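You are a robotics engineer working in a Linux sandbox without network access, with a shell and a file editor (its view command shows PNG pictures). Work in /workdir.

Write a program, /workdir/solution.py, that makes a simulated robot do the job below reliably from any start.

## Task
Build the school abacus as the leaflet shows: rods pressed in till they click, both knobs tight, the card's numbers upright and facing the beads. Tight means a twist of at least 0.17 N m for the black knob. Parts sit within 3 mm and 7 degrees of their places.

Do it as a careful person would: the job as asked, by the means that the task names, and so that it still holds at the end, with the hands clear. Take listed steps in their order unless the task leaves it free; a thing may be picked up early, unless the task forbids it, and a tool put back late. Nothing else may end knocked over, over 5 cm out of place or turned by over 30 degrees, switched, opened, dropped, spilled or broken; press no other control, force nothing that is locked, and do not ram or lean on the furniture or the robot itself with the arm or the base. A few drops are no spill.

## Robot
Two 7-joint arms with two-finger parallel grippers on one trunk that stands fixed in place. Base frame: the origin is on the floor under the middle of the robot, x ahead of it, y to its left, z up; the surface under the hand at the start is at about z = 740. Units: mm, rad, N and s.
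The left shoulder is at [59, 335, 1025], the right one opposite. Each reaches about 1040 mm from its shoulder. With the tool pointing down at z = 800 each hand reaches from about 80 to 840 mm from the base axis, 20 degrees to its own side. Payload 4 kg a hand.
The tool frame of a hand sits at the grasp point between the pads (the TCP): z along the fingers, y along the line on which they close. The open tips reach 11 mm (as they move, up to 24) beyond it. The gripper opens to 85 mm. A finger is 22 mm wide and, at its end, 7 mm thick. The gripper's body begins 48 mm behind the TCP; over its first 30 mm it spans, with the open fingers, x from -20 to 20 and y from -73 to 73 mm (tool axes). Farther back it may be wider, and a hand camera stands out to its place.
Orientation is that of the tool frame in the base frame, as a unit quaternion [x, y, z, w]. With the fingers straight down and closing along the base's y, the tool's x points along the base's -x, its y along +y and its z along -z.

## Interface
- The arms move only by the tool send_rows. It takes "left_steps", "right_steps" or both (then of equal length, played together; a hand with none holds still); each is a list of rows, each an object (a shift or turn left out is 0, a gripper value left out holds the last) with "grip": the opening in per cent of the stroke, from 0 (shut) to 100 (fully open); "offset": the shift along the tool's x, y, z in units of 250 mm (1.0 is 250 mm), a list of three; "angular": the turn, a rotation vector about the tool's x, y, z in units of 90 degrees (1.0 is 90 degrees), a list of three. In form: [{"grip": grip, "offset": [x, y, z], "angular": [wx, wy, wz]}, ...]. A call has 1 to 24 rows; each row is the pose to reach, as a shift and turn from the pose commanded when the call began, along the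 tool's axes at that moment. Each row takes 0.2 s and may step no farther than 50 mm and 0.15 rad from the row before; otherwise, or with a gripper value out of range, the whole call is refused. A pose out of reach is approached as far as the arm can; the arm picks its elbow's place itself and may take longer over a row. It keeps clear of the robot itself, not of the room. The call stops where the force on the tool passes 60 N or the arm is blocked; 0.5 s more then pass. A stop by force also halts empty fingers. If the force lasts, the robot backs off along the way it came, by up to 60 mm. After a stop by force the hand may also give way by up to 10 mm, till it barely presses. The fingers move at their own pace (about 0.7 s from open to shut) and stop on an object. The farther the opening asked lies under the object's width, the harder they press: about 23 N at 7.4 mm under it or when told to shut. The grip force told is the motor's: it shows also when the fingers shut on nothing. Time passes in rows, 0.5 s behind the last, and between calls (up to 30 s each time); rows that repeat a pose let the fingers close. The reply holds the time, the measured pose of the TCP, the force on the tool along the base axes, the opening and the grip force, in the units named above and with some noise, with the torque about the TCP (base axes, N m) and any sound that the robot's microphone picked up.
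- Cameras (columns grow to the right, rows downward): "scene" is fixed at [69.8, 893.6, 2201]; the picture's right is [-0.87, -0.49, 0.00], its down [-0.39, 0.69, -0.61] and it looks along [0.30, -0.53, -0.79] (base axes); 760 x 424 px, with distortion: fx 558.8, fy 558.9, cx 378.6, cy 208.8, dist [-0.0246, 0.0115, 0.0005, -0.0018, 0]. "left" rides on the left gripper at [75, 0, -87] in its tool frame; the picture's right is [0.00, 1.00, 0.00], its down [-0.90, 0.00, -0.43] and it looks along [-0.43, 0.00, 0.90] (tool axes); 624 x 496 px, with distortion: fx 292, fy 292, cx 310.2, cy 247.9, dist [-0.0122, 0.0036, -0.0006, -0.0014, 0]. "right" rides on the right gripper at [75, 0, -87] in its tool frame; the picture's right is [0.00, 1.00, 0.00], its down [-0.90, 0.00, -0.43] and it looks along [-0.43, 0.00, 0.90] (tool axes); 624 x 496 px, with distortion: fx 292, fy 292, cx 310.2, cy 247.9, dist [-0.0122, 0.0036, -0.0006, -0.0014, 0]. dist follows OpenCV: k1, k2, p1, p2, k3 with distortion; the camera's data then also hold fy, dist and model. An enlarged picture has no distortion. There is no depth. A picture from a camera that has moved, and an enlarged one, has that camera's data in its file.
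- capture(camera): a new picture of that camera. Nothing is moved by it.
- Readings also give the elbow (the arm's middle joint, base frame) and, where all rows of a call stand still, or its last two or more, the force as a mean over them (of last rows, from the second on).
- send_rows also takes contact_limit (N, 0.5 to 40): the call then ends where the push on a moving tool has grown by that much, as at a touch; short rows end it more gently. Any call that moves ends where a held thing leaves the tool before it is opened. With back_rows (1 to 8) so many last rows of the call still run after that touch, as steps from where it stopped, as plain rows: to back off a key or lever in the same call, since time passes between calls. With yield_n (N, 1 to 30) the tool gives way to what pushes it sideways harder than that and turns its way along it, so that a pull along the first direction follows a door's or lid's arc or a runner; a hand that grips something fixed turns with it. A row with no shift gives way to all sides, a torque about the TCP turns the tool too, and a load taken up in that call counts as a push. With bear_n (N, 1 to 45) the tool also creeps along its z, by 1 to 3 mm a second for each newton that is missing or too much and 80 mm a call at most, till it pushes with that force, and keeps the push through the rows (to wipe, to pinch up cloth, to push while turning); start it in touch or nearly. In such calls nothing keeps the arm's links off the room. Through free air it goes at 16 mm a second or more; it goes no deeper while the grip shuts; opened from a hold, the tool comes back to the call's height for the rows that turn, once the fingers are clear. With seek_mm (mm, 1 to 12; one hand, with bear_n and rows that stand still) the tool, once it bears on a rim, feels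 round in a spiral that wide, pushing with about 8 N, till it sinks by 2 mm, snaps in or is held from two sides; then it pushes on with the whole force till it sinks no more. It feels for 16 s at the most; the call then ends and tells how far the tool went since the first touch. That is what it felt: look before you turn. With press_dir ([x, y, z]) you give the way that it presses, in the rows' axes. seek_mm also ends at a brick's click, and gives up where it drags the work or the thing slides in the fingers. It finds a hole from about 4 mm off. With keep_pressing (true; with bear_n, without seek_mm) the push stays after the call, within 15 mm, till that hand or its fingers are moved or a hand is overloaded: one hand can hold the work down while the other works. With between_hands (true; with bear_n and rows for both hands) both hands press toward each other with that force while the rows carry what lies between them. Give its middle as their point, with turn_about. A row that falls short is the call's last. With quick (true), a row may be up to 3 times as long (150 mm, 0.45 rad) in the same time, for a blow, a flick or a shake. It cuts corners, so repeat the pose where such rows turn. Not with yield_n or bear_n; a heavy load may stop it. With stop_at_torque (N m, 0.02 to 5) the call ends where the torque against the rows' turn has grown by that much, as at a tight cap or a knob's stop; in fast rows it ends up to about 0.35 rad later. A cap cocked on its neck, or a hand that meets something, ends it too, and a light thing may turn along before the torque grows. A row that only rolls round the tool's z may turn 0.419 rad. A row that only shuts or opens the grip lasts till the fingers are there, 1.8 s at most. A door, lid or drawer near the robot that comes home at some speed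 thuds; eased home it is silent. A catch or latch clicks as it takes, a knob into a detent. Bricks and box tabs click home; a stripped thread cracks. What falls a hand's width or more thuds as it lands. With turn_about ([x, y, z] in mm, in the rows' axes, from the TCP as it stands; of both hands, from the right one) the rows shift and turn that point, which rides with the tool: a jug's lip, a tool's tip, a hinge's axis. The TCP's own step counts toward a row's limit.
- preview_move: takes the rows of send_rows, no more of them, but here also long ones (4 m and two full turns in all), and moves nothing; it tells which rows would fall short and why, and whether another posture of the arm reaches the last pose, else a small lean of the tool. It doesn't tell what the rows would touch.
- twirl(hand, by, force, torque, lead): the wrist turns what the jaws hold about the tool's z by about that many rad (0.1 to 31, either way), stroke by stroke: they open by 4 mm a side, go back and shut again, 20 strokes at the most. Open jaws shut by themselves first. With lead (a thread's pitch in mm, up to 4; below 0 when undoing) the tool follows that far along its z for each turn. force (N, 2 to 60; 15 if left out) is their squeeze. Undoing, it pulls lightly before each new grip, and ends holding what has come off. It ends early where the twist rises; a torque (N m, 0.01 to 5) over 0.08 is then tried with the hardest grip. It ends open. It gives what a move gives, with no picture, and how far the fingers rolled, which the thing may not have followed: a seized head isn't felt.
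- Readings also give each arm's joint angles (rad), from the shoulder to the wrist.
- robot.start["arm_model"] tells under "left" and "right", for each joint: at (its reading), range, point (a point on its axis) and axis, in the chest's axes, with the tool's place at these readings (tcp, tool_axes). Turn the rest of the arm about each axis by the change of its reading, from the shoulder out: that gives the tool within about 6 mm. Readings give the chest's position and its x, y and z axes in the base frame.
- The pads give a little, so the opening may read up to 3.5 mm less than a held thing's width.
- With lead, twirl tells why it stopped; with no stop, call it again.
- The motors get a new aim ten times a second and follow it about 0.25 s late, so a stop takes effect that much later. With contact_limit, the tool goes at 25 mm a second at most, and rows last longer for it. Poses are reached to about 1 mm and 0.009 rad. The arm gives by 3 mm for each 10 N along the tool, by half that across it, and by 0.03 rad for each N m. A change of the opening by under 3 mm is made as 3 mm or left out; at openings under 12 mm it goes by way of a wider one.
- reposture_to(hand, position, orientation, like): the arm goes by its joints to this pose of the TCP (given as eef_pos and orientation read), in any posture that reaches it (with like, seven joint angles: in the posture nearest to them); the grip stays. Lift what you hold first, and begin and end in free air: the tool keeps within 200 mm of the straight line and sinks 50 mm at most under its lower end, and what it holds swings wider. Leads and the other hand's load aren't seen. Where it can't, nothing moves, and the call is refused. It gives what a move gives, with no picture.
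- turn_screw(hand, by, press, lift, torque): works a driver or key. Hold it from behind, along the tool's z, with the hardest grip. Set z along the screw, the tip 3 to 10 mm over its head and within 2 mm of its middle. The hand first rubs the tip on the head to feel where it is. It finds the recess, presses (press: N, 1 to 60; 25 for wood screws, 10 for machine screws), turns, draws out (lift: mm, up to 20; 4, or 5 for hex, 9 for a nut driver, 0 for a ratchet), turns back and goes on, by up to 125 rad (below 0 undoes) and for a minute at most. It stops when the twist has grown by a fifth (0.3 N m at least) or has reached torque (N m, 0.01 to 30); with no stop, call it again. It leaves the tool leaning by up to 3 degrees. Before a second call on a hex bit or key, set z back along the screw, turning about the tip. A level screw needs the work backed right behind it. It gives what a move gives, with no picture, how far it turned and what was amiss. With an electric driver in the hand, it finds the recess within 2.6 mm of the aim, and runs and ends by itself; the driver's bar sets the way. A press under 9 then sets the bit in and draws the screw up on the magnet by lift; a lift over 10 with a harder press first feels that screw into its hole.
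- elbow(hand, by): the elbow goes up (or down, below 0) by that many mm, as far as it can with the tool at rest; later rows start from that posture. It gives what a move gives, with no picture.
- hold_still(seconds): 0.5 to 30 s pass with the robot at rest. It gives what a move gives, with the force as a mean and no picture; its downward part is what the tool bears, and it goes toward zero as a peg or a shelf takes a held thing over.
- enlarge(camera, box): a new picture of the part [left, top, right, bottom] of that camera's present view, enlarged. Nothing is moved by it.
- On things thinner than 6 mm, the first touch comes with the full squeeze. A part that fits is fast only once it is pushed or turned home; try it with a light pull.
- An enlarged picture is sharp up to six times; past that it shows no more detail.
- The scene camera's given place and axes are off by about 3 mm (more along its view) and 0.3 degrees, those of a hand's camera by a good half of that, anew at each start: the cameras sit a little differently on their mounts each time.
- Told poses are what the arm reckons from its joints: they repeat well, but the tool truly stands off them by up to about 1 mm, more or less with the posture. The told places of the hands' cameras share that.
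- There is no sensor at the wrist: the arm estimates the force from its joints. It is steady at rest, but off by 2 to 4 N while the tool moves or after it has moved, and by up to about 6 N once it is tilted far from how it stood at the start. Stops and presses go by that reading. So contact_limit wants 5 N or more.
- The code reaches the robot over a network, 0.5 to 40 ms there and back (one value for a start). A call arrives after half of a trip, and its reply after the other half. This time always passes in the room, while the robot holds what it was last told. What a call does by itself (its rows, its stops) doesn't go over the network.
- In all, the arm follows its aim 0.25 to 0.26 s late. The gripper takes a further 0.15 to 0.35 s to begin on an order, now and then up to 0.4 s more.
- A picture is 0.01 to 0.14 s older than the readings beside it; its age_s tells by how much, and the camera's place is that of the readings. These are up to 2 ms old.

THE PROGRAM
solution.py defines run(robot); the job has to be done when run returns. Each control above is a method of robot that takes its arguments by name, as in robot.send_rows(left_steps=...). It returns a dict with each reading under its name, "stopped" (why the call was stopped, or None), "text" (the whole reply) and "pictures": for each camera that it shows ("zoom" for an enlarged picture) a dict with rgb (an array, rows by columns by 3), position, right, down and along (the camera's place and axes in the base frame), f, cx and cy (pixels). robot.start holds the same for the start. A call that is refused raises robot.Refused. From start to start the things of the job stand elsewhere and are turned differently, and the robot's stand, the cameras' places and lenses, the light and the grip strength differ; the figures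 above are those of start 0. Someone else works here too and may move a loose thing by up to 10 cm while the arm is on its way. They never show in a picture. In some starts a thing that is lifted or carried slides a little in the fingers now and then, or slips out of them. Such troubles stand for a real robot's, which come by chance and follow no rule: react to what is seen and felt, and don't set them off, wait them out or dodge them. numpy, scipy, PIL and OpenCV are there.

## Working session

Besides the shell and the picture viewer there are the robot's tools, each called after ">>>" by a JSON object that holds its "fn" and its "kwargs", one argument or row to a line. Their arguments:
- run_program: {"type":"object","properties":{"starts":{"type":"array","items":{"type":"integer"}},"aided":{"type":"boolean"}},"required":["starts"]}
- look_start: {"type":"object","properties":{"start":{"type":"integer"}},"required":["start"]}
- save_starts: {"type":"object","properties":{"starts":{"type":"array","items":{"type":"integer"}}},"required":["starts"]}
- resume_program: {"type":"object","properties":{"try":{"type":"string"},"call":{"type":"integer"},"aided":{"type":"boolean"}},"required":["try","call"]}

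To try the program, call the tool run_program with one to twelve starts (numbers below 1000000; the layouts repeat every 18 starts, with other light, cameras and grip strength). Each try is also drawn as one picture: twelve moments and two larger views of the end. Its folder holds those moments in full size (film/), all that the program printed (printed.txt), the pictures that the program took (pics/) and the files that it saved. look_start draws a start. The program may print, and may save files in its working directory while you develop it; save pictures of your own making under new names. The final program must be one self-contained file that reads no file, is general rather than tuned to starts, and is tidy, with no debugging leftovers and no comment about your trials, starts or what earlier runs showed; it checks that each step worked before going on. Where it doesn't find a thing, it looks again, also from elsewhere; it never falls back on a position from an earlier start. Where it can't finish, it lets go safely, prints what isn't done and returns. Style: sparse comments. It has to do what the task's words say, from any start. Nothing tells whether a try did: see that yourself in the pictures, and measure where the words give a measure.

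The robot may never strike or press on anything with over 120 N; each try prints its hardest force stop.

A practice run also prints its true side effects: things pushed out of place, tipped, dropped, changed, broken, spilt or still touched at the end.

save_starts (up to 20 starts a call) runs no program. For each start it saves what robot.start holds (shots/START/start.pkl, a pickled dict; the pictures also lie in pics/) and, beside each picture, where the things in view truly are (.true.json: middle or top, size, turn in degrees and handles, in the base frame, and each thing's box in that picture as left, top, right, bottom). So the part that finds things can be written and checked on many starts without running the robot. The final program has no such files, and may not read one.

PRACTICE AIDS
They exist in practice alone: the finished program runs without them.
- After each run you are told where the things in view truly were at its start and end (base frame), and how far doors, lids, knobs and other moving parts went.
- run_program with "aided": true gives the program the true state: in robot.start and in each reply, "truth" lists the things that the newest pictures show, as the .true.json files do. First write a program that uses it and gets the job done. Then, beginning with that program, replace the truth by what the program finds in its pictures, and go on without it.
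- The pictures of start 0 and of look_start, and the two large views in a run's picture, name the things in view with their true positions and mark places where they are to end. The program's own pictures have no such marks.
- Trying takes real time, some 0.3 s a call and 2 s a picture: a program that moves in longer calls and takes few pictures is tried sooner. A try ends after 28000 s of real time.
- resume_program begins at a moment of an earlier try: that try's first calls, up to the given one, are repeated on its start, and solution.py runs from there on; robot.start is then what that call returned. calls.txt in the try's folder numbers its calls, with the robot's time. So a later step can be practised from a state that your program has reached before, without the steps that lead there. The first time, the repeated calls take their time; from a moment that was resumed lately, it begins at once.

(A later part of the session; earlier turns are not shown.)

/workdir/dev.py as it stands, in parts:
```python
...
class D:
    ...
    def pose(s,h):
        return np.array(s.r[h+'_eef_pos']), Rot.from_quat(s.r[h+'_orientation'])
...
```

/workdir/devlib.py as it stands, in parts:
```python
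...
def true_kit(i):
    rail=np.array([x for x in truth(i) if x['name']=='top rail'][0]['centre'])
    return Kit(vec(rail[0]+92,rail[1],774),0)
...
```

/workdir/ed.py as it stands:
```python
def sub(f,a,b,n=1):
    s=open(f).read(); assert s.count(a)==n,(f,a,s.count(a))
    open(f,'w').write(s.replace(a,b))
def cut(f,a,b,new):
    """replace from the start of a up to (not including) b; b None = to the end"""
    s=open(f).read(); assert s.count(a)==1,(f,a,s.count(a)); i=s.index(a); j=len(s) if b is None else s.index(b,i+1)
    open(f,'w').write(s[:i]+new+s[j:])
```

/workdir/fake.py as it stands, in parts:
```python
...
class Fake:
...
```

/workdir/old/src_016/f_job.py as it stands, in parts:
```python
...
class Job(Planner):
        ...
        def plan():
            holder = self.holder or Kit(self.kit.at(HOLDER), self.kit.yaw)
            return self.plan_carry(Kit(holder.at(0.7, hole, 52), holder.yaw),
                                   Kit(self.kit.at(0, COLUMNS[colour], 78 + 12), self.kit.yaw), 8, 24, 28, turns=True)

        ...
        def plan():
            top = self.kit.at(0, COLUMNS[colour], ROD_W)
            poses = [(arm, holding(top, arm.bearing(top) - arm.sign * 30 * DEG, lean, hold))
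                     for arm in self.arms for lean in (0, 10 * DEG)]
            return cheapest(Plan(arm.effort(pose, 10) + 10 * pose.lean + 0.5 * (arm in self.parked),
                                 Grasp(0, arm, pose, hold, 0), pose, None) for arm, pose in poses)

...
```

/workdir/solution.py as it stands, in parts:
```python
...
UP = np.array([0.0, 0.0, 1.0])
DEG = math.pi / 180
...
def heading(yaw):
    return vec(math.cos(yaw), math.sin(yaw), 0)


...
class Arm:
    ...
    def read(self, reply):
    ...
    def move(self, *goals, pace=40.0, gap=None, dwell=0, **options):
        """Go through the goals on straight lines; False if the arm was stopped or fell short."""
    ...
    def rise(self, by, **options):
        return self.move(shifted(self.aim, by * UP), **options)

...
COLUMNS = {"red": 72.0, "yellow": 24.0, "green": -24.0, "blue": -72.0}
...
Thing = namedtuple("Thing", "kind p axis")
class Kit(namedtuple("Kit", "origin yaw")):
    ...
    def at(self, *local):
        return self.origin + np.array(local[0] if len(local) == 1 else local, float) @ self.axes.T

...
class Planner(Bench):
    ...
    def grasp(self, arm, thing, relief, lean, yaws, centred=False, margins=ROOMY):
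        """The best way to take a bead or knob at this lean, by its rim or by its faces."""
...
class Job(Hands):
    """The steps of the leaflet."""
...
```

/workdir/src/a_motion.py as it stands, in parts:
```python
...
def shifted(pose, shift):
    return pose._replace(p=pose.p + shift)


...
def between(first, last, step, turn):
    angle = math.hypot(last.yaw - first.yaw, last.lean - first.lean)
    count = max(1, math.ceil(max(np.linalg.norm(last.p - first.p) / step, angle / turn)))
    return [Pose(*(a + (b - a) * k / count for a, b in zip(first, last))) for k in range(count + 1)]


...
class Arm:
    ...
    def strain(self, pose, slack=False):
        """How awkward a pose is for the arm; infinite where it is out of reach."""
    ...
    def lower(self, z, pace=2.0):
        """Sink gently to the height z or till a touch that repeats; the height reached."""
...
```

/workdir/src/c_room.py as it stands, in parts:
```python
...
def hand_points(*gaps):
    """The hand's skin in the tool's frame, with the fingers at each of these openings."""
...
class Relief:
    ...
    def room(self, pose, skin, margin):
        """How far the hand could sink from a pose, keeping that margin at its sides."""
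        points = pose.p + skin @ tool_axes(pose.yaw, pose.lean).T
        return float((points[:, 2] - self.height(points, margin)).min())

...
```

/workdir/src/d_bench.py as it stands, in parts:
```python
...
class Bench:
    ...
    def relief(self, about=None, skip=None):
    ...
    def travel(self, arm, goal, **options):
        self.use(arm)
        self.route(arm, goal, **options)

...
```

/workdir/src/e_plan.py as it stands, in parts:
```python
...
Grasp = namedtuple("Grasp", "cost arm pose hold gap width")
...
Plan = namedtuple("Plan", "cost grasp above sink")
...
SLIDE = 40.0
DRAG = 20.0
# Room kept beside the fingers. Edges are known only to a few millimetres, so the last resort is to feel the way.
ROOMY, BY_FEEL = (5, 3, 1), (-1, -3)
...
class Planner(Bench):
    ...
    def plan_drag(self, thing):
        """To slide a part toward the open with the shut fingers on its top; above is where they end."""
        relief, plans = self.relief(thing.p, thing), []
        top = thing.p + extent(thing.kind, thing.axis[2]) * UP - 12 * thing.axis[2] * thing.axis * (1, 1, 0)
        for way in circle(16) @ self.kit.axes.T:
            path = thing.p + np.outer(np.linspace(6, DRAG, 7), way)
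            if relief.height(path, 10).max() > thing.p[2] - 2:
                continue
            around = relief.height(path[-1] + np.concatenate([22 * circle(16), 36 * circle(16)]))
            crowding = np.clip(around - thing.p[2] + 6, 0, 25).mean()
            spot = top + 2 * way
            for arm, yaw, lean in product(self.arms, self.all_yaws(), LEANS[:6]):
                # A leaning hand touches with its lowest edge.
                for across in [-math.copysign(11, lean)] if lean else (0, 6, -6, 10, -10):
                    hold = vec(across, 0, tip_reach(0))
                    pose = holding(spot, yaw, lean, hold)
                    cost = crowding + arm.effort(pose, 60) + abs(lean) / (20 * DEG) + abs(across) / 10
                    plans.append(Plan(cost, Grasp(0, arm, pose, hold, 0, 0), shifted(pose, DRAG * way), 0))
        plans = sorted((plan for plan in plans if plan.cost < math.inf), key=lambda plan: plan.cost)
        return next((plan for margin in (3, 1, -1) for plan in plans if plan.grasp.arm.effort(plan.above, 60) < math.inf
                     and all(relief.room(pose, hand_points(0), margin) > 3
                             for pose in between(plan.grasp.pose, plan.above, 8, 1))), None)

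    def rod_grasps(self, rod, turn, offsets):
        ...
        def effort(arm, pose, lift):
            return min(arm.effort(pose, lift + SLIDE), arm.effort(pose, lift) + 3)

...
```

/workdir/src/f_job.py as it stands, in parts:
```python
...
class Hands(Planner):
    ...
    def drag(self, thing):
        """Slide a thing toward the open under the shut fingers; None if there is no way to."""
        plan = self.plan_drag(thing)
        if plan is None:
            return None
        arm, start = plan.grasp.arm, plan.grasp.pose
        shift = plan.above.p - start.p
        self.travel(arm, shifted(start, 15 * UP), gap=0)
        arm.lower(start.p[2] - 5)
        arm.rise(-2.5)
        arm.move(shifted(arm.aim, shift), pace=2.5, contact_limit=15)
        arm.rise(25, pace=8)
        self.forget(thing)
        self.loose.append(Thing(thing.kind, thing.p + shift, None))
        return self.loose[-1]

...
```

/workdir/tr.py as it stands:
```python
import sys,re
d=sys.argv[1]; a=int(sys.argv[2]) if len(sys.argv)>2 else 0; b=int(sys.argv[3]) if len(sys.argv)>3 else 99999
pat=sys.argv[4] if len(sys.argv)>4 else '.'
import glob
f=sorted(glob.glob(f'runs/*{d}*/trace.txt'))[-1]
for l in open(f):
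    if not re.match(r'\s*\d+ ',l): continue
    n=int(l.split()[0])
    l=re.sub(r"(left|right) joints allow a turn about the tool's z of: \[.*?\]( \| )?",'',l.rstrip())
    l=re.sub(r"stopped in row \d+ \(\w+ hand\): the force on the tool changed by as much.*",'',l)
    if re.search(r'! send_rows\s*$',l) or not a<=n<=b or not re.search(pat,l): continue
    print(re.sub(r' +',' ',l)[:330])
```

```bash
cd /workdir && grep -n "drag" runs/048_start1*/trace.txt | cut -c1-260; ls runs/048_start136 runs/048_start136/pics | head -30
```

```text
runs/048_start132/trace.txt:197: 276   473   drag green(-144.6 226.2 -20.6) t89/-167
runs/048_start132/trace.txt:198: 276   473    plan_drag = P[c0.4 G[l c0.0 (-145.9 227.6 17.3) y-90 l0 hold[ 0.  0. 24.] gap0] above (-160.1 241.8 17.3) y-90 l0 sink 0]
runs/048_start132/trace.txt:222: 316   540   drag green(13.6 46.3 7.0) t0/0
runs/048_start132/trace.txt:223: 316   540    plan_drag = P[c4.1 G[l c0.0 (25.6 46.3 38.0) y-0 l0 hold[-10.   0.  24.] gap0] above (45.6 46.3 38.0) y-0 l0 sink 0]
runs/048_start132/trace.txt:247: 358   610   drag green(14.3 93.4 7.0) t0/0
runs/048_start132/trace.txt:248: 358   610    plan_drag = None
runs/048_start132/trace.txt:273: 391   674   drag green(13.8 93.3 7.0) t0/0
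runs/048_start132/trace.txt:274: 391   674    plan_drag = None
runs/048_start132/trace.txt:286: 405   700   drag green(14.0 93.7 7.0) t0/0
runs/048_start132/trace.txt:287: 405   700    plan_drag = P[c3.3 G[l c0.0 (24.4 93.0 38.0) y-15 l0 hold[-10.   0.  24.] gap0] above (32.1 111.4 38.0) y-15 l0 sink 0]
runs/048_start132/trace.txt:311: 447   774   drag green(13.6 46.6 7.0) t0/0
runs/048_start132/trace.txt:312: 447   774    plan_drag = P[c4.1 G[l c0.0 (25.6 46.6 38.0) y-0 l0 hold[-10.   0.  24.] gap0] above (45.6 46.6 38.0) y-0 l0 sink 0]
runs/048_start132/trace.txt:385: 571   996   drag green(-14.9 -0.6 7.0) t0/0
runs/048_start132/trace.txt:386: 571   996    plan_drag = P[c4.1 G[l c0.0 (-26.8 0.2 38.0) y-0 l0 hold[10.  0. 24.] gap0] above (-45.3 7.8 38.0) y-0 l0 sink 0]
runs/048_start133/trace.txt:237: 341   598   drag blue(14.5 44.0 13.0) t89/-92
runs/048_start133/trace.txt:238: 341   598    plan_drag = P[c3.9 G[l c0.0 (26.6 44.2 50.9) y0 l0 hold[-10.   0.  24.] gap0] above (46.6 44.2 50.9) y0 l0 sink 0]
runs/048_start133/trace.txt:280: 409   718   drag blue(13.3 92.6 12.4) t43/45
runs/048_start133/trace.txt:281: 409   718    plan_drag = None
runs/048_start134/trace.txt:257: 379   658   drag blue(-15.4 -44.9 7.0) t0/0
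runs/048_start134/trace.txt:258: 379   658    plan_drag = P[c3.4 G[l c0.0 (-27.1 -47.5 38.0) y15 l0 hold[10.  0. 24.] gap0] above (-47.1 -47.5 38.0) y15 l0 sink 0]
runs/048_start134/trace.txt:284: 427   753   drag blue(-15.1 92.2 7.0) t0/0
runs/048_start134/trace.txt:285: 427   753    plan_drag = None
runs/048_start134/trace.txt:295: 441   782   drag blue(-15.2 92.0 7.0) t0/0
runs/048_start134/trace.txt:296: 441   782    plan_drag = None
runs/048_start134/trace.txt:308: 455   813   drag blue(-15.1 91.8 7.0) t0/0
runs/048_start134/trace.txt:309: 455   813    plan_drag = None
runs/048_start134/trace.txt:319: 469   841   drag blue(-15.0 92.1 7.0) t0/0
runs/048_start134/trace.txt:320: 469   841    plan_drag = None
runs/048_start134/trace.txt:332: 483   871   drag blue(-14.9 92.3 7.0) t0/0
runs/048_start134/trace.txt:333: 483   871    plan_drag = None
runs/048_start134/trace.txt:343: 497   902   drag blue(-14.9 91.8 7.0) t0/0
runs/048_start134/trace.txt:344: 497   902    plan_drag = None
runs/048_start134/trace.txt:356: 511   932   drag blue(-15.3 92.2 7.0) t0/0
runs/048_start134/trace.txt:357: 511   932    plan_drag = None
runs/048_start134/trace.txt:367: 525   963   drag blue(-15.1 92.7 7.0) t0/0
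runs/048_start134/trace.txt:368: 525   963    plan_drag = None
runs/048_start136/trace.txt:229: 328   614   drag blue(15.5 49.5 7.0) t0/0
runs/048_start136/trace.txt:230: 328   614    plan_drag = P[c3.3 G[l c0.0 (27.4 48.7 38.0) y-0 l0 hold[-10.   0.  24.] gap0] above (45.9 41.0 38.0) y-0 l0 sink 0]
runs/048_start136/trace.txt:254: 370   690   drag blue(15.2 0.2 7.0) t0/0
runs/048_start136/trace.txt:255: 370   690    plan_drag = P[c4.1 G[l c0.0 (26.9 2.8 38.0) y15 l0 hold[-10.   0.  24.] gap0] above (46.9 2.8 38.0) y15 l0 sink 0]
runs/048_start136/trace.txt:278: 414   775   drag blue(-14.2 47.8 7.0) t0/0
runs/048_start136/trace.txt:279: 414   775    plan_drag = P[c4.1 G[l c0.0 (-25.7 51.1 38.0) y-15 l0 hold[10.  0. 24.] gap0] above (-44.2 58.8 38.0) y-15 l0 sink 0]
runs/048_start136/trace.txt:434: 536   989   drag blue(15.6 50.4 7.0) t0/0
runs/048_start136/trace.txt:435: 536   989    plan_drag = P[c3.3 G[l c0.0 (27.4 49.6 38.0) y-0 l0 hold[-10.   0.  24.] gap0] above (45.9 41.9 38.0) y-0 l0 sink 0]
runs/048_start138/trace.txt:219: 315   559   drag blue(-16.5 -5.5 7.0) t0/0
runs/048_start138/trace.txt:220: 315   559    plan_drag = P[c3.3 G[l c0.0 (-28.2 -2.9 38.0) y-15 l0 hold[10.  0. 24.] gap0] above (-48.2 -2.9 38.0) y-15 l0 sink 0]
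runs/048_start138/trace.txt:261: 397   699   drag blue(15.4 -1.9 7.0) t0/0
runs/048_start138/trace.txt:262: 397   699    plan_drag = P[c3.3 G[l c0.0 (26.9 1.4 38.0) y15 l0 hold[-10.   0.  24.] gap0] above (45.3 9.1 38.0) y15 l0 sink 0]
runs/048_start138/trace.txt:295: 459   804   drag blue(15.3 -49.6 7.0) t0/0
runs/048_start138/trace.txt:296: 459   804    plan_drag = P[c3.0 G[l c0.0 (26.8 -51.4 38.0) y-15 l0 hold[-10.   0.  24.] gap0] above (45.3 -43.7 38.0) y-15 l0 sink 0]
runs/048_start138/trace.txt:320: 501   880   drag blue(14.4 94.3 7.0) t0/0
runs/048_start138/trace.txt:321: 501   880    plan_drag = P[c4.1 G[l c0.0 (25.5 93.1 38.0) y-15 l0 hold[-10.   0.  24.] gap0] above (39.6 107.3 38.0) y-15 l0 sink 0]
runs/048_start138/trace.txt:344: 545   964   drag blue(-14.1 47.0 7.0) t0/0
runs/048_start138/trace.txt:345: 545   964    plan_drag = P[c4.1 G[l c0.0 (-25.6 50.3 38.0) y-15 l0 hold[10.  0. 24.] gap0] above (-44.1 58.0 38.0) y-15 l0 sink 0]
runs/048_start138/trace.txt:369: 587  1033   drag blue(-14.6 95.0 7.0) t0/0
runs/048_start138/trace.txt:370: 587  1033    plan_drag = P[c2.6 G[l c0.0 (-26.1 93.1 38.0) y15 l0 hold[10.  0. 24.] gap0] above (-44.6 100.8 38.0) y15 l0 sink 0]
runs/048_start143/trace.txt:135: 204   348   drag yellow(13.8 97.3 7.0) t0/0
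runs/048_start143/trace.txt:136: 204   348    plan_drag = P[c2.6 G[l c0.0 (25.3 95.4 38.0) y-15 l0 hold[-10.   0.  24.] gap0] above (43.8 103.1 38.0) y-15 l0 sink 0]
runs/048_start143/trace.txt:347: 377   632   drag yellow(13.6 95.2 7.0) t0/0
runs/048_start143/trace.txt:348: 377   632    plan_drag = P[c2.6 G[l c0.0 (25.1 93.3 38.0) y-15 l0 hold[-10.   0.  24.] gap0] above (43.6 101.0 38.0) y-15 l0 sink 0]
runs/048_start143/trace.txt:405: 421   718   drag yellow(-14.6 94.1 7.0) t0/0
runs/048_start143/trace.txt:406: 421   718    plan_drag = P[c3.3 G[l c0.0 (-25.0 93.4 38.0) y15 l0 hold[10.  0. 24.] gap0] above (-32.6 111.9 38.0) y15 l0 sink 0]
runs/048_start143/trace.txt:464: 465   805   drag yellow(14.3 96.7 7.0) t0/0
runs/048_start143/trace.txt:465: 465   805    plan_drag = P[c2.6 G[l c0.0 (25.8 94.9 38.0) y-15 l0 hold[-10.   0.  24.] gap0] above (44.3 102.5 38.0) y-15 l0 sink 0]
runs/048_start143/trace.txt:478: 475   829   drag yellow(21.2 97.7 7.0) t0/0
runs/048_start143/trace.txt:479: 475   829    plan_drag = P[c1.8 G[l c0.0 (32.9 95.1 38.0) y-15 l0 hold[-10.   0.  24.] gap0] above (52.9 95.1 38.0) y-15 l0 sink 0]
runs/048_start136:
calls.txt
film
film.png
joints.pkl
log.pkl
pics
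printed.txt
solution.py
trace.txt

runs/048_start136/pics:
000_left.json
000_left.png
000_right.json
000_right.png
000_scene.json
000_scene.png
001_left.json
001_left.png
005_zoom.json
005_zoom.png
007_zoom.json
007_zoom.png
010_zoom.json
010_zoom.png
012_zoom.json
012_zoom.png
016_zoom.json
016_zoom.png
```

```bash
cd /workdir && for s in 132 133 134 136 138 143; do echo == $s; awk '/ drag /{d=$0; getline; p=$0; if (p ~ /None/) next; getline; l=$0; n=0; while ((getline x)>0 && n<14) { n++; if (x ~ /fit_thing/) {print d; print "   ",l; print "   ",x; break} } }' runs/048_start$s/trace.txt | sed -E 's/ +/ /g' | cut -c1-130; done
```

```text
== 132
 276 473 drag green(-144.6 226.2 -20.6) t89/-167
 279 482 lower = (-145.4 227.6 15.2) z789.5 (asked 786.5) F[-0.4 -0.1 0.3] gap0.0
 286 488 fit_thing pic284 -> green(-155.8 236.8 -27.0) t0/0 
 316 540 drag green(13.6 46.3 7.0) t0/0
 319 552 lower = (27.0 46.7 37.8) z812.1 (asked 807.3) F[ 0. -0.4 0. ] gap0.0
 326 560 fit_thing pic324 -> green(26.1 46.9 7.0) t0/0 err=[-0.2 -0.5 0.3] t180
 405 700 drag green(14.0 93.7 7.0) t0/0
 408 713 lower = (24.4 92.6 37.6) z811.9 (asked 807.3) F[-1.6 -0.5 -0.1] gap0.0
 415 722 fit_thing pic413 -> green(22.1 112.1 7.0) t0/0 err=[-0.5 -0.2 0.3] t180
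 447 774 drag green(13.6 46.6 7.0) t0/0
 450 786 lower = (25.2 46.4 37.5) z811.8 (asked 807.3) F[-0.4 -0.1 0.8] gap0.0
 457 794 fit_thing pic455 -> green(25.5 45.5 7.0) t0/0 err=[-0.2 -0.3 0.3] t180
 571 996 drag green(-14.9 -0.6 7.0) t0/0
 574 1007 lower = (-26.1 -0.5 37.7) z812.0 (asked 807.3) F[-1.8 -0.8 -0.1] gap0.0
 581 1015 fit_thing pic579 -> green(-28.5 6.2 7.0) t0/0 err=[-0.5 -0. 0.3] t180
== 133
 341 598 drag blue(14.5 44.0 13.0) t89/-92
 343 606 lower = (27.1 43.9 49.7) z823.6 (asked 819.8) F[-0.9 1. 6.4] gap0.0
 350 615 fit_thing pic348 -> blue(21.9 44.4 13.0) t87/85 err=[-0.4 0.4 -0. ] t90
== 134
 379 658 drag blue(-15.4 -44.9 7.0) t0/0
 383 678 lower = (-25.3 -47.7 37.7) z812.0 (asked 807.0) F[0.7 1.4 1.3] gap0.0
 391 693 fit_thing pic389 -> blue(-28.3 -46.2 7.0) t0/0 err=[-0.5 -0.4 -0. ] t180
== 136
 328 614 drag blue(15.5 49.5 7.0) t0/0
 331 627 lower = (27.9 48.6 36.6) z810.5 (asked 806.9) F[-0.6 -0.2 0.9] gap0.0
 338 637 fit_thing pic336 -> blue(25.5 45.8 7.0) t0/0 err=[-0.4 0.6 -0.1] t0
 370 690 drag blue(15.2 0.2 7.0) t0/0
 373 704 lower = (26.6 2.8 36.4) z810.3 (asked 806.9) F[-1.3 3.9 4.9] gap0.0
 380 712 fit_thing pic378 -> blue(26.2 -1.1 7.0) t0/0 err=[-0.7 -0.9 -0.1] t0
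 414 775 drag blue(-14.2 47.8 7.0) t0/0
 417 789 lower = (-25.5 51.3 36.5) z810.4 (asked 806.9) F[-0.5 1.5 0.2] gap0.0
 424 797 fit_thing pic422 -> blue(-27.2 55.2 7.0) t0/0 err=[ 0.3 0.3 -0.1] t0
 536 989 drag blue(15.6 50.4 7.0) t0/0
 537 998 ! send_rows stops so far: 1, the hardest at 60 N
 546 1011 fit_thing pic544 -> blue(23.8 45.4 7.0) t0/0 err=[-0.2 0.3 -0.1] t0
== 138
 315 559 drag blue(-16.5 -5.5 7.0) t0/0
 318 571 lower = (-28.2 -2.5 37.6) z811.7 (asked 807.1) F[-1.9 -1.1 1.1] gap0.0
 325 579 fit_thing pic323 -> blue(-27.8 -4.7 7.0) t0/0 err=[0.6 0. 0.1] t0
 397 699 drag blue(15.4 -1.9 7.0) t0/0
 400 711 lower = (27.0 1.9 37.8) z811.9 (asked 807.1) F[0.2 0.1 0.6] gap0.0
 407 720 fit_thing pic405 -> blue(25.5 1.3 7.0) t0/0 err=[ 1. -1.2 0.1] t0
 459 804 drag blue(15.3 -49.6 7.0) t0/0
 462 816 lower = (27.5 -50.9 37.8) z811.9 (asked 807.1) F[-1.3 -0.3 0.8] gap0.0
 469 826 fit_thing pic467 -> blue(26.8 -43.8 7.0) t0/0 err=[ 0.7 -1. 0.1] t0
 501 880 drag blue(14.4 94.3 7.0) t0/0
 504 893 lower = (25.4 92.4 37.8) z811.9 (asked 807.1) F[-0.8 -1.8 1.3] gap0.0
 511 903 fit_thing pic509 -> blue(23.5 103.0 7.0) t0/0 err=[ 1.5 -1.2 0.1] t0
 545 964 drag blue(-14.1 47.0 7.0) t0/0
 548 975 lower = (-25.2 49.6 37.7) z811.8 (asked 807.1) F[-0.7 -0.6 0.9] gap0.0
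 555 982 fit_thing pic553 -> blue(-27.7 53.2 7.0) t0/0 err=[ 0.9 -0.7 0.1] t0
 587 1033 drag blue(-14.6 95.0 7.0) t0/0
 590 1046 lower = (-26.0 93.2 37.5) z811.6 (asked 807.1) F[-1.4 -1.1 0.7] gap0.0
 597 1054 fit_thing pic595 -> blue(-27.0 101.4 7.0) t0/0 err=[ 0.5 -0.7 0.1] t0
== 143
 204 348 drag yellow(13.8 97.3 7.0) t0/0
 207 360 lower = (25.5 95.5 37.4) z811.7 (asked 807.3) F[ 0.4 -2. 2.6] gap0.0
 214 370 fit_thing pic212 -> None 
 377 632 drag yellow(13.6 95.2 7.0) t0/0
 378 642 ! send_rows stops so far: 1, the hardest at 60 N
 387 656 fit_thing pic385 -> yellow(26.5 99.6 7.0) t0/0 err=[-0.1 -0.4 0.3] t180
 421 718 drag yellow(-14.6 94.1 7.0) t0/0
 422 728 ! send_rows stops so far: 1, the hardest at 60 N
 431 740 fit_thing pic429 -> yellow(-20.7 111.2 7.0) t0/0 err=[ 0.6 -1.4 0.3] t180
 465 805 drag yellow(14.3 96.7 7.0) t0/0
 466 815 ! send_rows stops so far: 1, the hardest at 60 N
 475 829 fit_thing pic473 -> yellow(21.2 97.7 7.0) t0/0 err=[ 0.4 -0. 0.3] t180
 475 829 drag yellow(21.2 97.7 7.0) t0/0
 476 836 ! send_rows stops so far: 1, the hardest at 60 N
 485 850 fit_thing pic483 -> yellow(24.8 98.2 7.0) t0/0 err=[-1. -0.5 0.3] t180
```

```bash
cd /workdir && cat src/d_bench.py; cat t_wedge.py
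```

```text
NEAR_SURVEY = [(-160, 200), (60, 200), (60, -200), (-160, -200)]
ROD_SURVEY = [(-62, -250), (-62, 30), (-190, 0), (-190, -300), (-120, 300), (-120, -480)]
WIDE_SURVEY = [(-60, -380), (150, -300), (120, 0), (-200, 0), (150, 300), (-60, 400)]


class Bench:
    """What is known of the table, and how to move and look over it."""

    def __init__(self, robot):
        self.robot = robot
        self.left, self.right = self.arms = Arm(robot, "left"), Arm(robot, "right")
        self.kit = self.tray_yaw = None
        self.loose, self.phantoms, self.surveyed = [], [], False
        self.rods, self.spare_rods = set(), HOLDER_HOLES
        self.stacks = dict.fromkeys(COLUMNS, 0)
        self.rail_on, self.card = False, "at rest"
        self.knobs = set()
        self.parked = set()
        self.oriented = set()

    def relief(self, about=None, skip=None):
        kit = self.kit if self.tray_yaw is None else Kit(self.kit.origin, self.tray_yaw)
        blocks = [(*TRAY, TRAY_W), ((-39, 55), (-142, 142), -10), (*BASE, 0),
                  ((-102, -70), (-356, -185), 4), ((78, 102), (-341, -199), -10)]
        blocks += [((-104, -81), (v - 5, v + 5), -14) for v in (-48, 48)]
        discs = [(u, v, 3, -14) for u, v in PEGS]
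        discs += [(0, v, radius, w) for v in POSTS for radius, w in ((10, POST_W), (6, STUD_W))]
        discs += [(HOLDER[0] + 1, HOLDER[1] + v, 6, 70) for v in self.spare_rods]
        discs += [(0, COLUMNS[colour], 5, ROD_W) for colour in self.rods]
        discs += [(0, COLUMNS[colour], 15, 14 * count) for colour, count in self.stacks.items() if count]
        discs += [(0, v, 13, STUD_W + 14) for v in self.knobs]
        blocks += [((-11, 11), (-132, 132), RAIL_W) if self.rail_on else ((-104, -81), (-133, 133), -4)]
        blocks += {"at rest": [((85, 104), (-368, -172), 104)], "in hand": [],
                   "fitted": [((22, 50), (-97, 97), 112)]}[self.card]
        for thing in self.loose:
            if skip is None or not alike(thing, skip, 14):
                u, v, w = kit.local(thing.p)
                discs.append((u, v, 15, w + 12) if thing.axis is not None else (u, v, 18, -2))
        return Relief(kit, blocks, discs, 175 if about is None else max(175, kit.local(about)[0] + 20))

    def park(self, arm):
        if arm not in self.parked:
            self.route(arm, Pose(arm.shoulder + vec(320, arm.sign * 190, 25), -arm.sign * 60 * DEG, 0.0))
            self.parked.add(arm)

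    def use(self, arm):
        """Clear the table of the other arm, and go by this arm's reckoning of the kit's place."""
        self.kit = arm.kit or self.kit
        self.park(self.right if arm is self.left else self.left)
        self.parked.discard(arm)

    def travel(self, arm, goal, **options):
        self.use(arm)
        self.route(arm, goal, **options)

    def route(self, arm, goal, load=None, gap=None, pace=45.0, low=False):
        if load is None and arm.tangled():
            self.untangle(arm)
        for again in (True, False):
            if arm.move(*self.way(arm, goal, load, gap, low), gap=gap, pace=pace):
                return
            if not (arm.fell_short and again):
                break
            if load is None:
                self.untangle(arm)
        arm.shunned += [goal] * arm.fell_short
        raise Trouble("the arm was stopped on its way")

    def untangle(self, arm):
        """Free an empty arm whose wrist or shoulder has tipped over or run to its end."""
        hub = arm.shoulder + 430 * heading(arm.bearing(arm.p))
        hub[2] = self.kit.origin[2] + 280
        arm.rise(np.clip(self.kit.origin[2] + 200 - arm.p[2], 0, None))
        arm.move(arm.aim._replace(p=hub))
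        for p in (hub, arm.shoulder + vec(430, 0, 60)):
            if arm.reposture(p):
                break
        self.oriented.discard(arm)

    def way(self, arm, goal, load, gap, low):
        """Up, over whatever stands between, and down to the goal; nearer the shoulder if need be."""
        relief = self.relief(max(goal.p, arm.aim.p, key=lambda p: self.kit.local(p)[0]))
        skin = hand_points(*{round(arm.gap), round(gap or arm.gap)})
        skin = skin if load is None else np.concatenate([skin, load])
        hub = arm.shoulder + 450 * heading(arm.bearing((arm.aim.p + goal.p) / 2))

        def drawn_in(pose, by):
            way = (hub - pose.p) * (1, 1, 0)
            return shifted(pose, way * min(1, by / (np.linalg.norm(way) + 1e-6)))

        def safe_height(pose):
            lowest = (skin @ tool_axes(pose.yaw, pose.lean)[2]).min()
            return max(pose.p[2] - relief.room(pose, skin, 8) + 8, self.kit.origin[2] + 10 - lowest)

        def step(first, last):
            """Where to change level, so that the way lies as low as it can."""
            poses = between(first, last, 12.0, 0.1)
            heights = maximum_filter1d([safe_height(pose) for pose in poses], 3)
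            before, after = np.maximum.accumulate(heights), np.maximum.accumulate(heights[::-1])[::-1]
            pose = poses[np.argmin(after + np.linspace(0, 1, len(poses)) * (before - after))]
            return pose._replace(p=vec(*pose.p[:2], min(first.p[2], last.p[2])))

        ways = [[arm.aim, step(arm.aim, goal), goal]] if low else []
        ways += [[arm.aim, goal]] + [[arm.aim, drawn_in(arm.aim, by), drawn_in(goal, by), goal] for by in (70, 400)]
        for ends in ways:
            stops = [arm.aim]
            for leg in zip(ends, ends[1:]):
                level = max(safe_height(pose) for pose in between(*leg, 12.0, 0.1))
                stops += [shifted(pose, max(0, level - pose.p[2]) * UP) for pose in leg]
            stops.append(goal)
            if all(arm.strain(pose, slack=True) < math.inf
                   for leg in zip(stops, stops[1:]) for pose in between(*leg, 30.0, 0.2)):
                break
        stops = [b for a, b in zip(stops, stops[1:])
                 if np.linalg.norm(b.p - a.p) + 100 * (abs(b.yaw - a.yaw) + abs(b.lean - a.lean)) > 0.5]
        return stops[:-1] + [goal]

    def viewpoint(self, arm, spots, relief, tilt=22 * DEG, unlike=(), yaws=None, near=170, sides=circle(12)):
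        """A pose from which the spots show, seen from another side than in the poses given as unlike."""
        middle = spots.mean(axis=0)
        taken = [(pose.p + tool_axes(pose.yaw, pose.lean) @ arm.eye_at - middle)[:2] for pose in unlike]
        yaws = yaws or [arm.aim.yaw] + [arm.bearing(middle) + turn * DEG for turn in (-90, -45, 0, 45, 90)]
        options = []
        for distance, side, yaw, lean in product((near, near + 50, near + 110), sides, yaws, (0, 12, 25, 40)):
            eye = middle + distance * (math.sin(tilt) * side + math.cos(tilt) * UP)
            pose = holding(eye, yaw, lean * DEG, arm.eye_at)
            cost = arm.strain(pose) + distance / 60 + abs(yaw - arm.aim.yaw) + np.linalg.norm(pose.p - arm.p) / 300
            cost += (lean / 40) ** 2 + sum(8 * max(0, unit(other) @ side[:2] + 0.45) for other in taken)
            if cost < math.inf and arm.pixels(spots, pose)[1]:
                options.append((cost, pose, eye))
        best, least = None, math.inf
        for cost, pose, eye in sorted(options, key=lambda option: option[0]):
            if cost < least and relief.room(pose, hand_points(round(arm.gap)), 8) > 12:
                cost += 20 * (1 - relief.sees(eye, spots))
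                if cost < least:
                    best, least = pose, cost
        if best is None:
            raise Trouble("there is no place to look from")
        return best

    def look_at(self, arm, spots, frame=None, skip=None, **options):
        pose = self.viewpoint(arm, spots, self.relief(spots.mean(axis=0), skip), **options)
        self.travel(arm, pose)
        return arm.look(spots if frame is None else frame)

    def search(self, arm, spots, find, what, **options):
        """What find makes of a picture of the spots; where it finds nothing, the hand looks from elsewhere."""
        poses = []
        for _ in range(3):
            found = find(self.look_at(arm, spots, unlike=poses, **options))
            if found is not None:
                return found
            poses.append(arm.aim)
            options = {**options, "near": 230}
        raise Trouble(f"{what} is not to be seen")

    def labels(self, margin=0):
        return self.kit.at([(LABEL_U + du, v + dv, 1) for v in COLUMNS.values()
                            for du in (-6 - margin, 4 + margin) for dv in (-13 - margin, 13 + margin)])

    def nearer(self, p):
        return min(self.arms, key=lambda arm: np.linalg.norm(p - arm.shoulder))

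    def look_for_kit(self):
        for y, arm in product((None, 0, 200), self.arms):
            if y is not None:
                arm.move(Pose(vec(440, arm.sign * (200 + y), 1060), arm.aim.yaw, 0.0))
            self.kit = find_kit(arm.look())
            if self.kit is not None:
                return
        raise Trouble("the abacus's base is not to be seen")

    def calibrate(self, arm):
        views, poses = [], []
        for turn in (125, 60, 0, -80):
            yaws = [arm.bearing(self.kit.origin) - arm.sign * (turn + more) * DEG for more in (0, -15, 15, -30, 30)]
            views.append(self.look_at(arm, self.labels(), self.labels(10), yaws=yaws, unlike=poses[-1:],
                                      near=190, tilt=16 * DEG))
            poses.append(arm.aim)
            if len(views) == 1:
                self.kit = find_kit(views[0]) or self.kit
        fit = fit_eye(views, self.kit)
        if fit is None:
            raise Trouble("the base's labels are not to be seen")
        arm.eye_turn, arm.eye_shift, arm.kit = fit
        self.kit = arm.kit
        self.oriented.add(arm)

    def orient(self, arm):
        """Find the base anew, for it has play in its frame."""
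        def find(view):
            found = find_labels(view, self.kit)
            return row_place(found, self.kit.yaw) if len(found) >= 3 else None

        self.use(arm)
        row = self.search(arm, self.labels(), find, "the base", frame=self.labels(8), near=190, tilt=18 * DEG)
        self.kit = arm.kit = Kit(row.at(-LABEL_U, 0, -LABEL_W), row.yaw)
        self.oriented.add(arm)

    def overlook(self, u, v):
        """Aim a camera at that place from high above; the arm that has it."""
        place = self.kit.at(u, v, 0)
        # Close to the trunk the hand stays farther out, or the elbow would swing over the shoulder.
        back = np.interp(place[0], [380, 500], [18, 0]) * DEG
        eye, arm = self.kit.at(u + 350 * math.tan(back), v, 350), self.nearer(place)
        pose = holding(eye, self.kit.yaw, 25 * DEG - back, arm.eye_at)
        while arm.strain(pose) == math.inf and pose.p[0] > 300:
            pose = shifted(pose, -20 * heading(arm.bearing(pose.p)))
        self.travel(arm, pose)
        return arm

    def survey(self, u, v):
        view, relief = self.overlook(u, v).look(), self.relief(self.kit.at(FAR, 0, 0))
        for thing in spot_things(view, self.kit):
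            if self.is_loose(thing, view.eye, relief):
                raised = view.on_level(view.project(thing.p), self.kit.origin[2] + 7)
                if all(low < x < high for x, (low, high) in zip(self.kit.local(raised), BASE)):
                    thing = thing._replace(p=raised)
                if not any(alike(thing, other, 22) for other in self.loose + self.phantoms):
                    self.loose.append(thing)

    def is_loose(self, thing, eye, relief):
        """False for threaded beads, the print on the card and the leaflet, and the like."""
        sight = unit(eye - thing.p)
        if not relief.sees(eye, (thing.p + 45 * sight / sight[2])[None]):
            return False
        if thing.kind == "knob":
            return self.kit.local(thing.p)[0] < 220
        stack = [self.kit.at(0, COLUMNS[thing.kind], 14 * k + 7) for k in range(self.stacks[thing.kind])]
        return not in_line(eye, thing.p, stack)

    def survey_table(self):
        if not self.surveyed:
            self.loose = []
            for u, v in NEAR_SURVEY:
                self.survey(u, v)
            self.surveyed = True

    def known(self, kind):
        """The loose things of a kind; where none is known, the table is searched anew."""
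        self.survey_table()
        for place in NEAR_SURVEY + WIDE_SURVEY:
            if not any(thing.kind == kind for thing in self.loose):
                self.survey(*place)
        things = [thing for thing in self.loose if thing.kind == kind]
        if not things:
            self.phantoms = []
            raise Trouble(f"no {kind} part is to be seen")
        return things

    def forget(self, thing):
        self.loose = [other for other in self.loose if not alike(thing, other, 14)]

    def inspect(self, arm, thing):
        """Look at a thing from close by; None if it is not there."""
        views, poses = [], []
        count, tilt = (3, 30 * DEG) if thing.kind == "knob" else (2, 22 * DEG)
        while len(views) < count:
            views.append(self.look_at(arm, thing.p + 16 * circle(8) + 6 * UP, thing.p + 36 * circle(8),
                                      skip=thing, unlike=poses, tilt=tilt))
            poses.append(arm.aim)
        self.forget(thing)
        seen = fit_thing(thing.kind, views, thing.p, self.relief(thing.p))
        if seen is None:
            self.phantoms.append(thing)
        else:
            self.forget(seen)
            self.loose.append(seen)
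        return seen

    def inspect_rod(self, near):
        arm, views, poses = self.nearer(near.p), [], []
        while len(views) < 3:
            spots = near.p + 8 * UP + np.outer(np.linspace(-50, 50, 9), near.axis)
            views.append(self.look_at(arm, spots, near.p + 80 * circle(8), unlike=poses, near=190, tilt=26 * DEG))
            poses.append(arm.aim)
        return fit_rod(views, self.relief(near.p))

    def find_rod(self):
        """A rod that lies loose; None if none is to be seen."""
        self.survey_table()
        for u, v in ROD_SURVEY:
            view = self.overlook(u, v).look(self.kit.at([(u - 40, v - 200, TRAY_W), (u + 230, v + 200, TRAY_W)]))
            relief = self.relief()
            for near in spot_rods(view, self.kit):
                line = near.p + np.outer(np.linspace(-30, 30, 7), near.axis)
                # The card's edge and the standing rods shine, too.
                if relief.sees(view.eye, view.on_level(view.project(line), self.kit.origin[2] + 16), 4) > 0.5:
                    rod = self.inspect_rod(near)
                    if rod is not None:
                        return rod
        return None
from fake import *
job=Job(Fake(141%18)); kit=job.kit=true_kit(141); job.rods=set(COLUMNS); job.spare_rods=(); job.stacks=dict(red=3,yellow=2,green=4,blue=1)
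for p,t,a in (((13.4,2.9,12.9),52,-83),((14,46,7),0,0),((-13.4,2.9,12.9),52,83),((12,48,13),60,90),((0,-48,13.8),90,90),((0,0,13.8),90,90),((5,48,13.8),90,90)):
    th=Thing('blue',kit.at(p),math.cos(t*DEG)*UP+math.sin(t*DEG)*heading(a*DEG)); job.loose=[th]
    d=job.plan_drag(th); print(p,t,d and ((d.above.p-d.grasp.pose.p).round(),round(d.above.lean/DEG),round(d.above.yaw/DEG),d.grasp.hold), bool(job.plan_relay(th,job.plan_bead,ROOMY)), bool(job.plan_relay(th,job.plan_bead,BY_FEEL)))
```

```bash
cd /workdir && cat fake.py | head -60; grep -n "^COLUMNS\|^POSTS\|^BEADS\|^BASE\|^TRAY\|_W\b.*=" src/b_vision.py | head -20; python3 tr.py 048_start134 415 445
```

```text
from devlib import *
import devlib, time, copy, traceback
G=devlib.__dict__
class Refused(Exception): pass
class Fake:
    Refused=Refused
    def __init__(s,i):
        s.start=pickle.load(open(f'shots/{i}/start.pkl','rb')); s.r={k:v for k,v in s.start.items() if k!='pictures'}
        s.t=0; s.width=0; s.calls=0; s.worst=0
    def send_rows(s,left_steps=None,right_steps=None,**o):
        side='left' if left_steps else 'right'; rows=left_steps or right_steps
        assert len(rows)<=24
        p=np.array(s.r[side+'_eef_pos']); R=Rotation.from_quat(s.r[side+'_orientation'])
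        lo,lr=np.zeros(3),Rotation.identity()
        for row in rows:
            off=250*np.array(row.get('offset',[0,0,0.])); rot=Rotation.from_rotvec(np.array(row.get('angular',[0,0,0.]))*math.pi/2)
            assert np.linalg.norm(off-lo)<=50 and (rot*lr.inv()).magnitude()<=0.15
            lo,lr=off,rot
            if 'grip' in row: s.r[side+'_finger_gap']=max(row['grip']*0.85,s.width if row['grip']==0 else 0); s.width=s.width if row['grip']==0 else 0
        s.r[side+'_eef_pos']=(p+R.apply(lo)).tolist(); s.r[side+'_orientation']=(R*lr).as_quat().tolist()
        s.t+=0.2*len(rows)+0.5; s.calls+=1
        return dict(s.r,stopped=None,text='heard: snap' if o.get('contact_limit',0)>=20 else '')
    def reposture_to(s,hand,position,orientation,like):
        s.r[hand+'_eef_pos'],s.r[hand+'_orientation'],s.r[hand+'_joint angles']=position,orientation,like
        return dict(s.r,stopped=None,text='')
    def twirl(s,hand,**o):
        s.r[hand+'_finger_gap']=33; s.width=0
        return dict(s.r,stopped='x',text='the twist at the wrist rose')
def play(i,seed=0,knobs=None,verbose=True):
    rng=np.random.default_rng(seed+i); robot=Fake(i); kit=true_kit(i); T={}
    for c in ('scene','left','right'):
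        for t in json.load(open(f'shots/{i}/pics/000_{c}.true.json'))['things']:
            if 'bead' in t['name']: T[tuple(t['centre'])]=t
    world=[]
    for t in T.values():
        p=np.array(t['centre'],float)+(0,0,1)*np.array(t['tilt']==90); tilt=t['tilt']%180; tilt=min(tilt,180-tilt)*DEG; u,v,_=kit.local(p)
        az=(t['yaw']+90)*DEG+math.pi/2
        if 0<tilt<80*DEG: az=[math.pi,0,math.pi/2,-math.pi/2][int(np.argmax([-132-u,u-148,v-380,-380-v]))]+rng.uniform(-0.55,0.55)
        world.append(Thing(t['name'].split()[0],p,math.cos(tilt)*UP+math.sin(tilt)*heading(az)))
    job=Job(robot); job.kit=kit
    def rk():
        while True:
            u,v=rng.uniform(-175,70),rng.uniform(-430,-150); p=kit.at(u,v,0); R=job.relief(); h=R.height(p)
            if R.height(p,14)<=h and h<753 and all(np.linalg.norm((p-t.p)[:2])>27 for t in world): return vec(p[0],p[1],h+9)
    for k in range(2): world.append(Thing('knob',rk(),UP*(1 if rng.random()<0.7 else -1)))
    log=[]
    def setup():
        for a in job.arms: a.kit=kit
        job.tray_yaw=0.0
        job.loose=[Thing(t.kind,vec(*t.p[:2],754),None) for t in world]
    job.set_up=setup
    def st_():
        if not job.surveyed: setup(); job.surveyed=True
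    job.survey_table=st_
    fh=job.feel_height; job.feel_height=lambda p:fh(p)*0
    G['count_beads']=lambda v,k,c:job.stacks[c]
    Arm.look=lambda self,points=None: 1
    Arm.resync0=getattr(Arm,'resync0',Arm.resync)
    def resync(self):
        if hasattr(self,'aim'):
5:BASE_TOP = 774.0
6:TRAY_W, TABLE_W = -22.0, -34.0
7:COLUMNS = {"red": 72.0, "yellow": 24.0, "green": -24.0, "blue": -72.0}
8:BEADS = {"red": 3, "yellow": 2, "green": 4, "blue": 2}
9:BASE, TRAY, FAR = ((-32, 48), (-135, 135)), ((-132, 148), (-380, 380)), 400
10:POSTS, POST_W, STUD_W, ROD_W = (-118.0, 118.0), 71.0, 91.0, 78.0
13:SLOT_U, SLOT_W = 35.5, -14.0
14:CARD_REST, CARD_LEAN, CARD_PITCH, FIELDS_W = (89.3, -270.0, TRAY_W), 9.2, 47.5, 112.7
15:RAIL_W, KNOB_W, ROD_HALF = 81.0, 99.0, 46.0
19:LABEL_U, LABEL_W, LABEL_AREA = -22.85, 0.4, 310.0
 415 732 survey 60 200
 417 734 survey 60 -200
 420 741 survey -160 -200
 422 744 survey_table = blue(-16.1 92.5 7.3) knob(-66.0 -394.0 -20.0) knob(-38.0 -286.0 -20.0)
 422 744 inspect l blue(-16.1 92.5 7.3)
 427 753 fit_thing pic425 -> blue(-15.1 92.2 7.0) t0/0 err=[-1.1 -0.8 0.3] t180
 427 753 plan_relay = None
 427 753 plan_relay = None
 427 753 drag blue(-15.1 92.2 7.0) t0/0
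 427 753 plan_drag = None
 427 753 put_back
 427 753 survey -160 200
 429 764 survey 60 200
 431 765 survey 60 -200
 434 771 survey -160 -200
 436 773 survey_table = blue(-16.1 92.4 7.3) knob(-66.0 -398.0 -20.0) knob(-40.0 -284.0 -20.0)
 436 773 inspect l blue(-16.1 92.4 7.3)
 441 782 fit_thing pic439 -> blue(-15.2 92.0 7.0) t0/0 err=[-1.1 -1. 0.3] t180
 441 782 plan_relay = None
 441 782 drag blue(-15.2 92.0 7.0) t0/0
 441 782 plan_drag = None
 441 782 plan_relay = None
 441 782 put_back
 441 782 survey -160 200
 443 793 survey 60 200
 445 794 survey 60 -200
```

```bash
cd /workdir && cat > t_wedge2.py <<'E'
from fake import *
import sys
for st in (134,132,143,140,135):
    job=Job(Fake(st%18)); kit=job.kit=true_kit(st); job.rods=set(COLUMNS); job.spare_rods=(); job.stacks=dict(red=3,yellow=2,green=4,blue=1)
    print(st,kit.origin.round(),end=': ')
    for p,t,a in (((-15.1,92.2,7),0,0),((14.3,93.4,7),0,0),((13.3,92.6,12.4),43,45),((-14,47,7),0,0),((14,0,7),0,0),((14,-48,7),0,0),((-14,-48,7),0,0),((13.4,2.9,12.9),52,-83),((0,0,13.8),90,90)):
        th=Thing('blue',kit.at(p),math.cos(t*DEG)*UP+math.sin(t*DEG)*heading(a*DEG)); job.loose=[th]
        d=job.plan_drag(th); print(d and '%d/%d/%d'%(math.atan2(*(d.above.p-d.grasp.pose.p)[1::-1])/DEG,round(d.above.lean/DEG),d.grasp.hold[0]),end=' ')
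    print()
E
cat src/*.py > solution.py; head -5 devlib.py; time python3 t_wedge2.py
```

```text
import glob, json, pickle, sys, os
for _f in sorted(glob.glob('/workdir/src/*.py')): exec(compile(open(_f).read(),_f,'exec'),globals())
np.set_printoptions(precision=2,suppress=True,linewidth=200)
def pic(f):
    f=f[:-4] if f.endswith('.png') else f
134 [552. -60. 774.]: None None None 157/0/10 0/0/-10 0/0/-10 180/0/10 -22/0/-10 None 
132 [602. 140. 774.]: None None None 157/0/10 0/0/-10 0/0/-10 180/0/10 -22/0/-10 None 
143 [502. -10. 774.]: None None None 157/0/10 0/0/-10 0/0/-10 180/0/10 -22/0/-10 None 
140 [652.  90. 774.]: None None None 157/0/10 0/0/-10 None 180/0/10 -22/0/-10 None 
135 [552. -60. 774.]: None None None 157/0/10 0/0/-10 0/0/-10 180/0/10 -22/0/-10 None 
real	0m55.052s
user	0m54.641s
sys	0m0.232s
```

```bash
cd /workdir && cat > e1.py <<'E'
from ed import *
sub('src/e_plan.py','DRAG = 20.0\n','# A bead lags behind the fingers that drag it, and would tip up and jam under them on a longer stroke.\nDRAG = 12.0\n')
sub('src/e_plan.py','np.linspace(6, DRAG, 7)','np.linspace(6, 20, 7)')
sub('src/e_plan.py','''        return next((plan for margin in (3, 1, -1) for plan in plans if plan.grasp.arm.effort(plan.above, 60) < math.inf
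                     and all(relief.room(pose, hand_points(0), margin) > 3
                             for pose in between(plan.grasp.pose, plan.above, 8, 1))), None)
''','''        for margin, plan in product(ROOMY[1:] + BY_FEEL, plans):
            stroke = between(plan.grasp.pose, plan.above, 6, 1)
            if all(relief.room(pose, hand_points(0), margin) > 3 for pose in stroke):
                return plan
        return None
''')
sub('src/e_plan.py','''                    plans.append(Plan(cost, Grasp(0, arm, pose, hold, 0, 0), shifted(pose, DRAG * way), 0))
        plans = sorted((plan for plan in plans if plan.cost < math.inf), key=lambda plan: plan.cost)
''','''                    if cost + arm.strain(shifted(pose, DRAG * way + 60 * UP)) < math.inf:
                        plans.append(Plan(cost, Grasp(0, arm, pose, hold, 0, 0), shifted(pose, DRAG * way), 0))
        plans.sort(key=lambda plan: plan.cost)
''')
sub('src/f_job.py','''        self.travel(arm, shifted(start, 15 * UP), gap=0)
        arm.lower(start.p[2] - 5)
''','''        self.travel(arm, shifted(start, 40 * UP), gap=0)
        arm.lower(start.p[2] + 8, pace=4)
        arm.lower(start.p[2] - 5)
''')
E
python3 e1.py; time python3 t_wedge2.py
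```

```text
134 [552. -60. 774.]: 157/0/10 0/0/-10 0/-10/11 157/0/10 0/0/-10 0/0/-10 180/0/10 -22/0/-10 None 
132 [602. 140. 774.]: 157/0/10 0/0/-10 0/-10/11 157/0/10 0/0/-10 0/0/-10 180/0/10 -22/0/-10 None 
143 [502. -10. 774.]: 157/0/10 0/0/-10 0/-10/11 157/0/10 0/0/-10 0/0/-10 180/0/10 -22/0/-10 None 
140 [652.  90. 774.]: 157/0/10 0/0/-10 0/-10/11 157/0/10 0/0/-10 0/0/-10 180/0/10 -22/0/-10 None 
135 [552. -60. 774.]: 157/0/10 0/0/-10 0/-10/11 157/0/10 0/0/-10 0/0/-10 180/0/10 -22/0/-10 None 
real	0m46.953s
user	0m46.803s
sys	0m0.163s
```

```bash
cd /workdir && cat > e1.py <<'E'
from ed import *
sub('src/f_job.py','''        arm.lower(start.p[2] - 5)
        arm.rise(-2.5)
        arm.move(shifted(arm.aim, shift), pace=2.5, contact_limit=15)
''','''        if arm.lower(start.p[2] - 5) < start.p[2] + 5:
            arm.rise(-2.5)
            arm.move(shifted(arm.aim, shift), pace=2.5, contact_limit=15)
        else:
            arm.shunned.append(start)
''')
E
python3 e1.py; (cat src/*.py; cat exp_notch.py trace.py) > solution.py; python3 -c "import ast;ast.parse(open('solution.py').read())"
```

```text
(no output)
```

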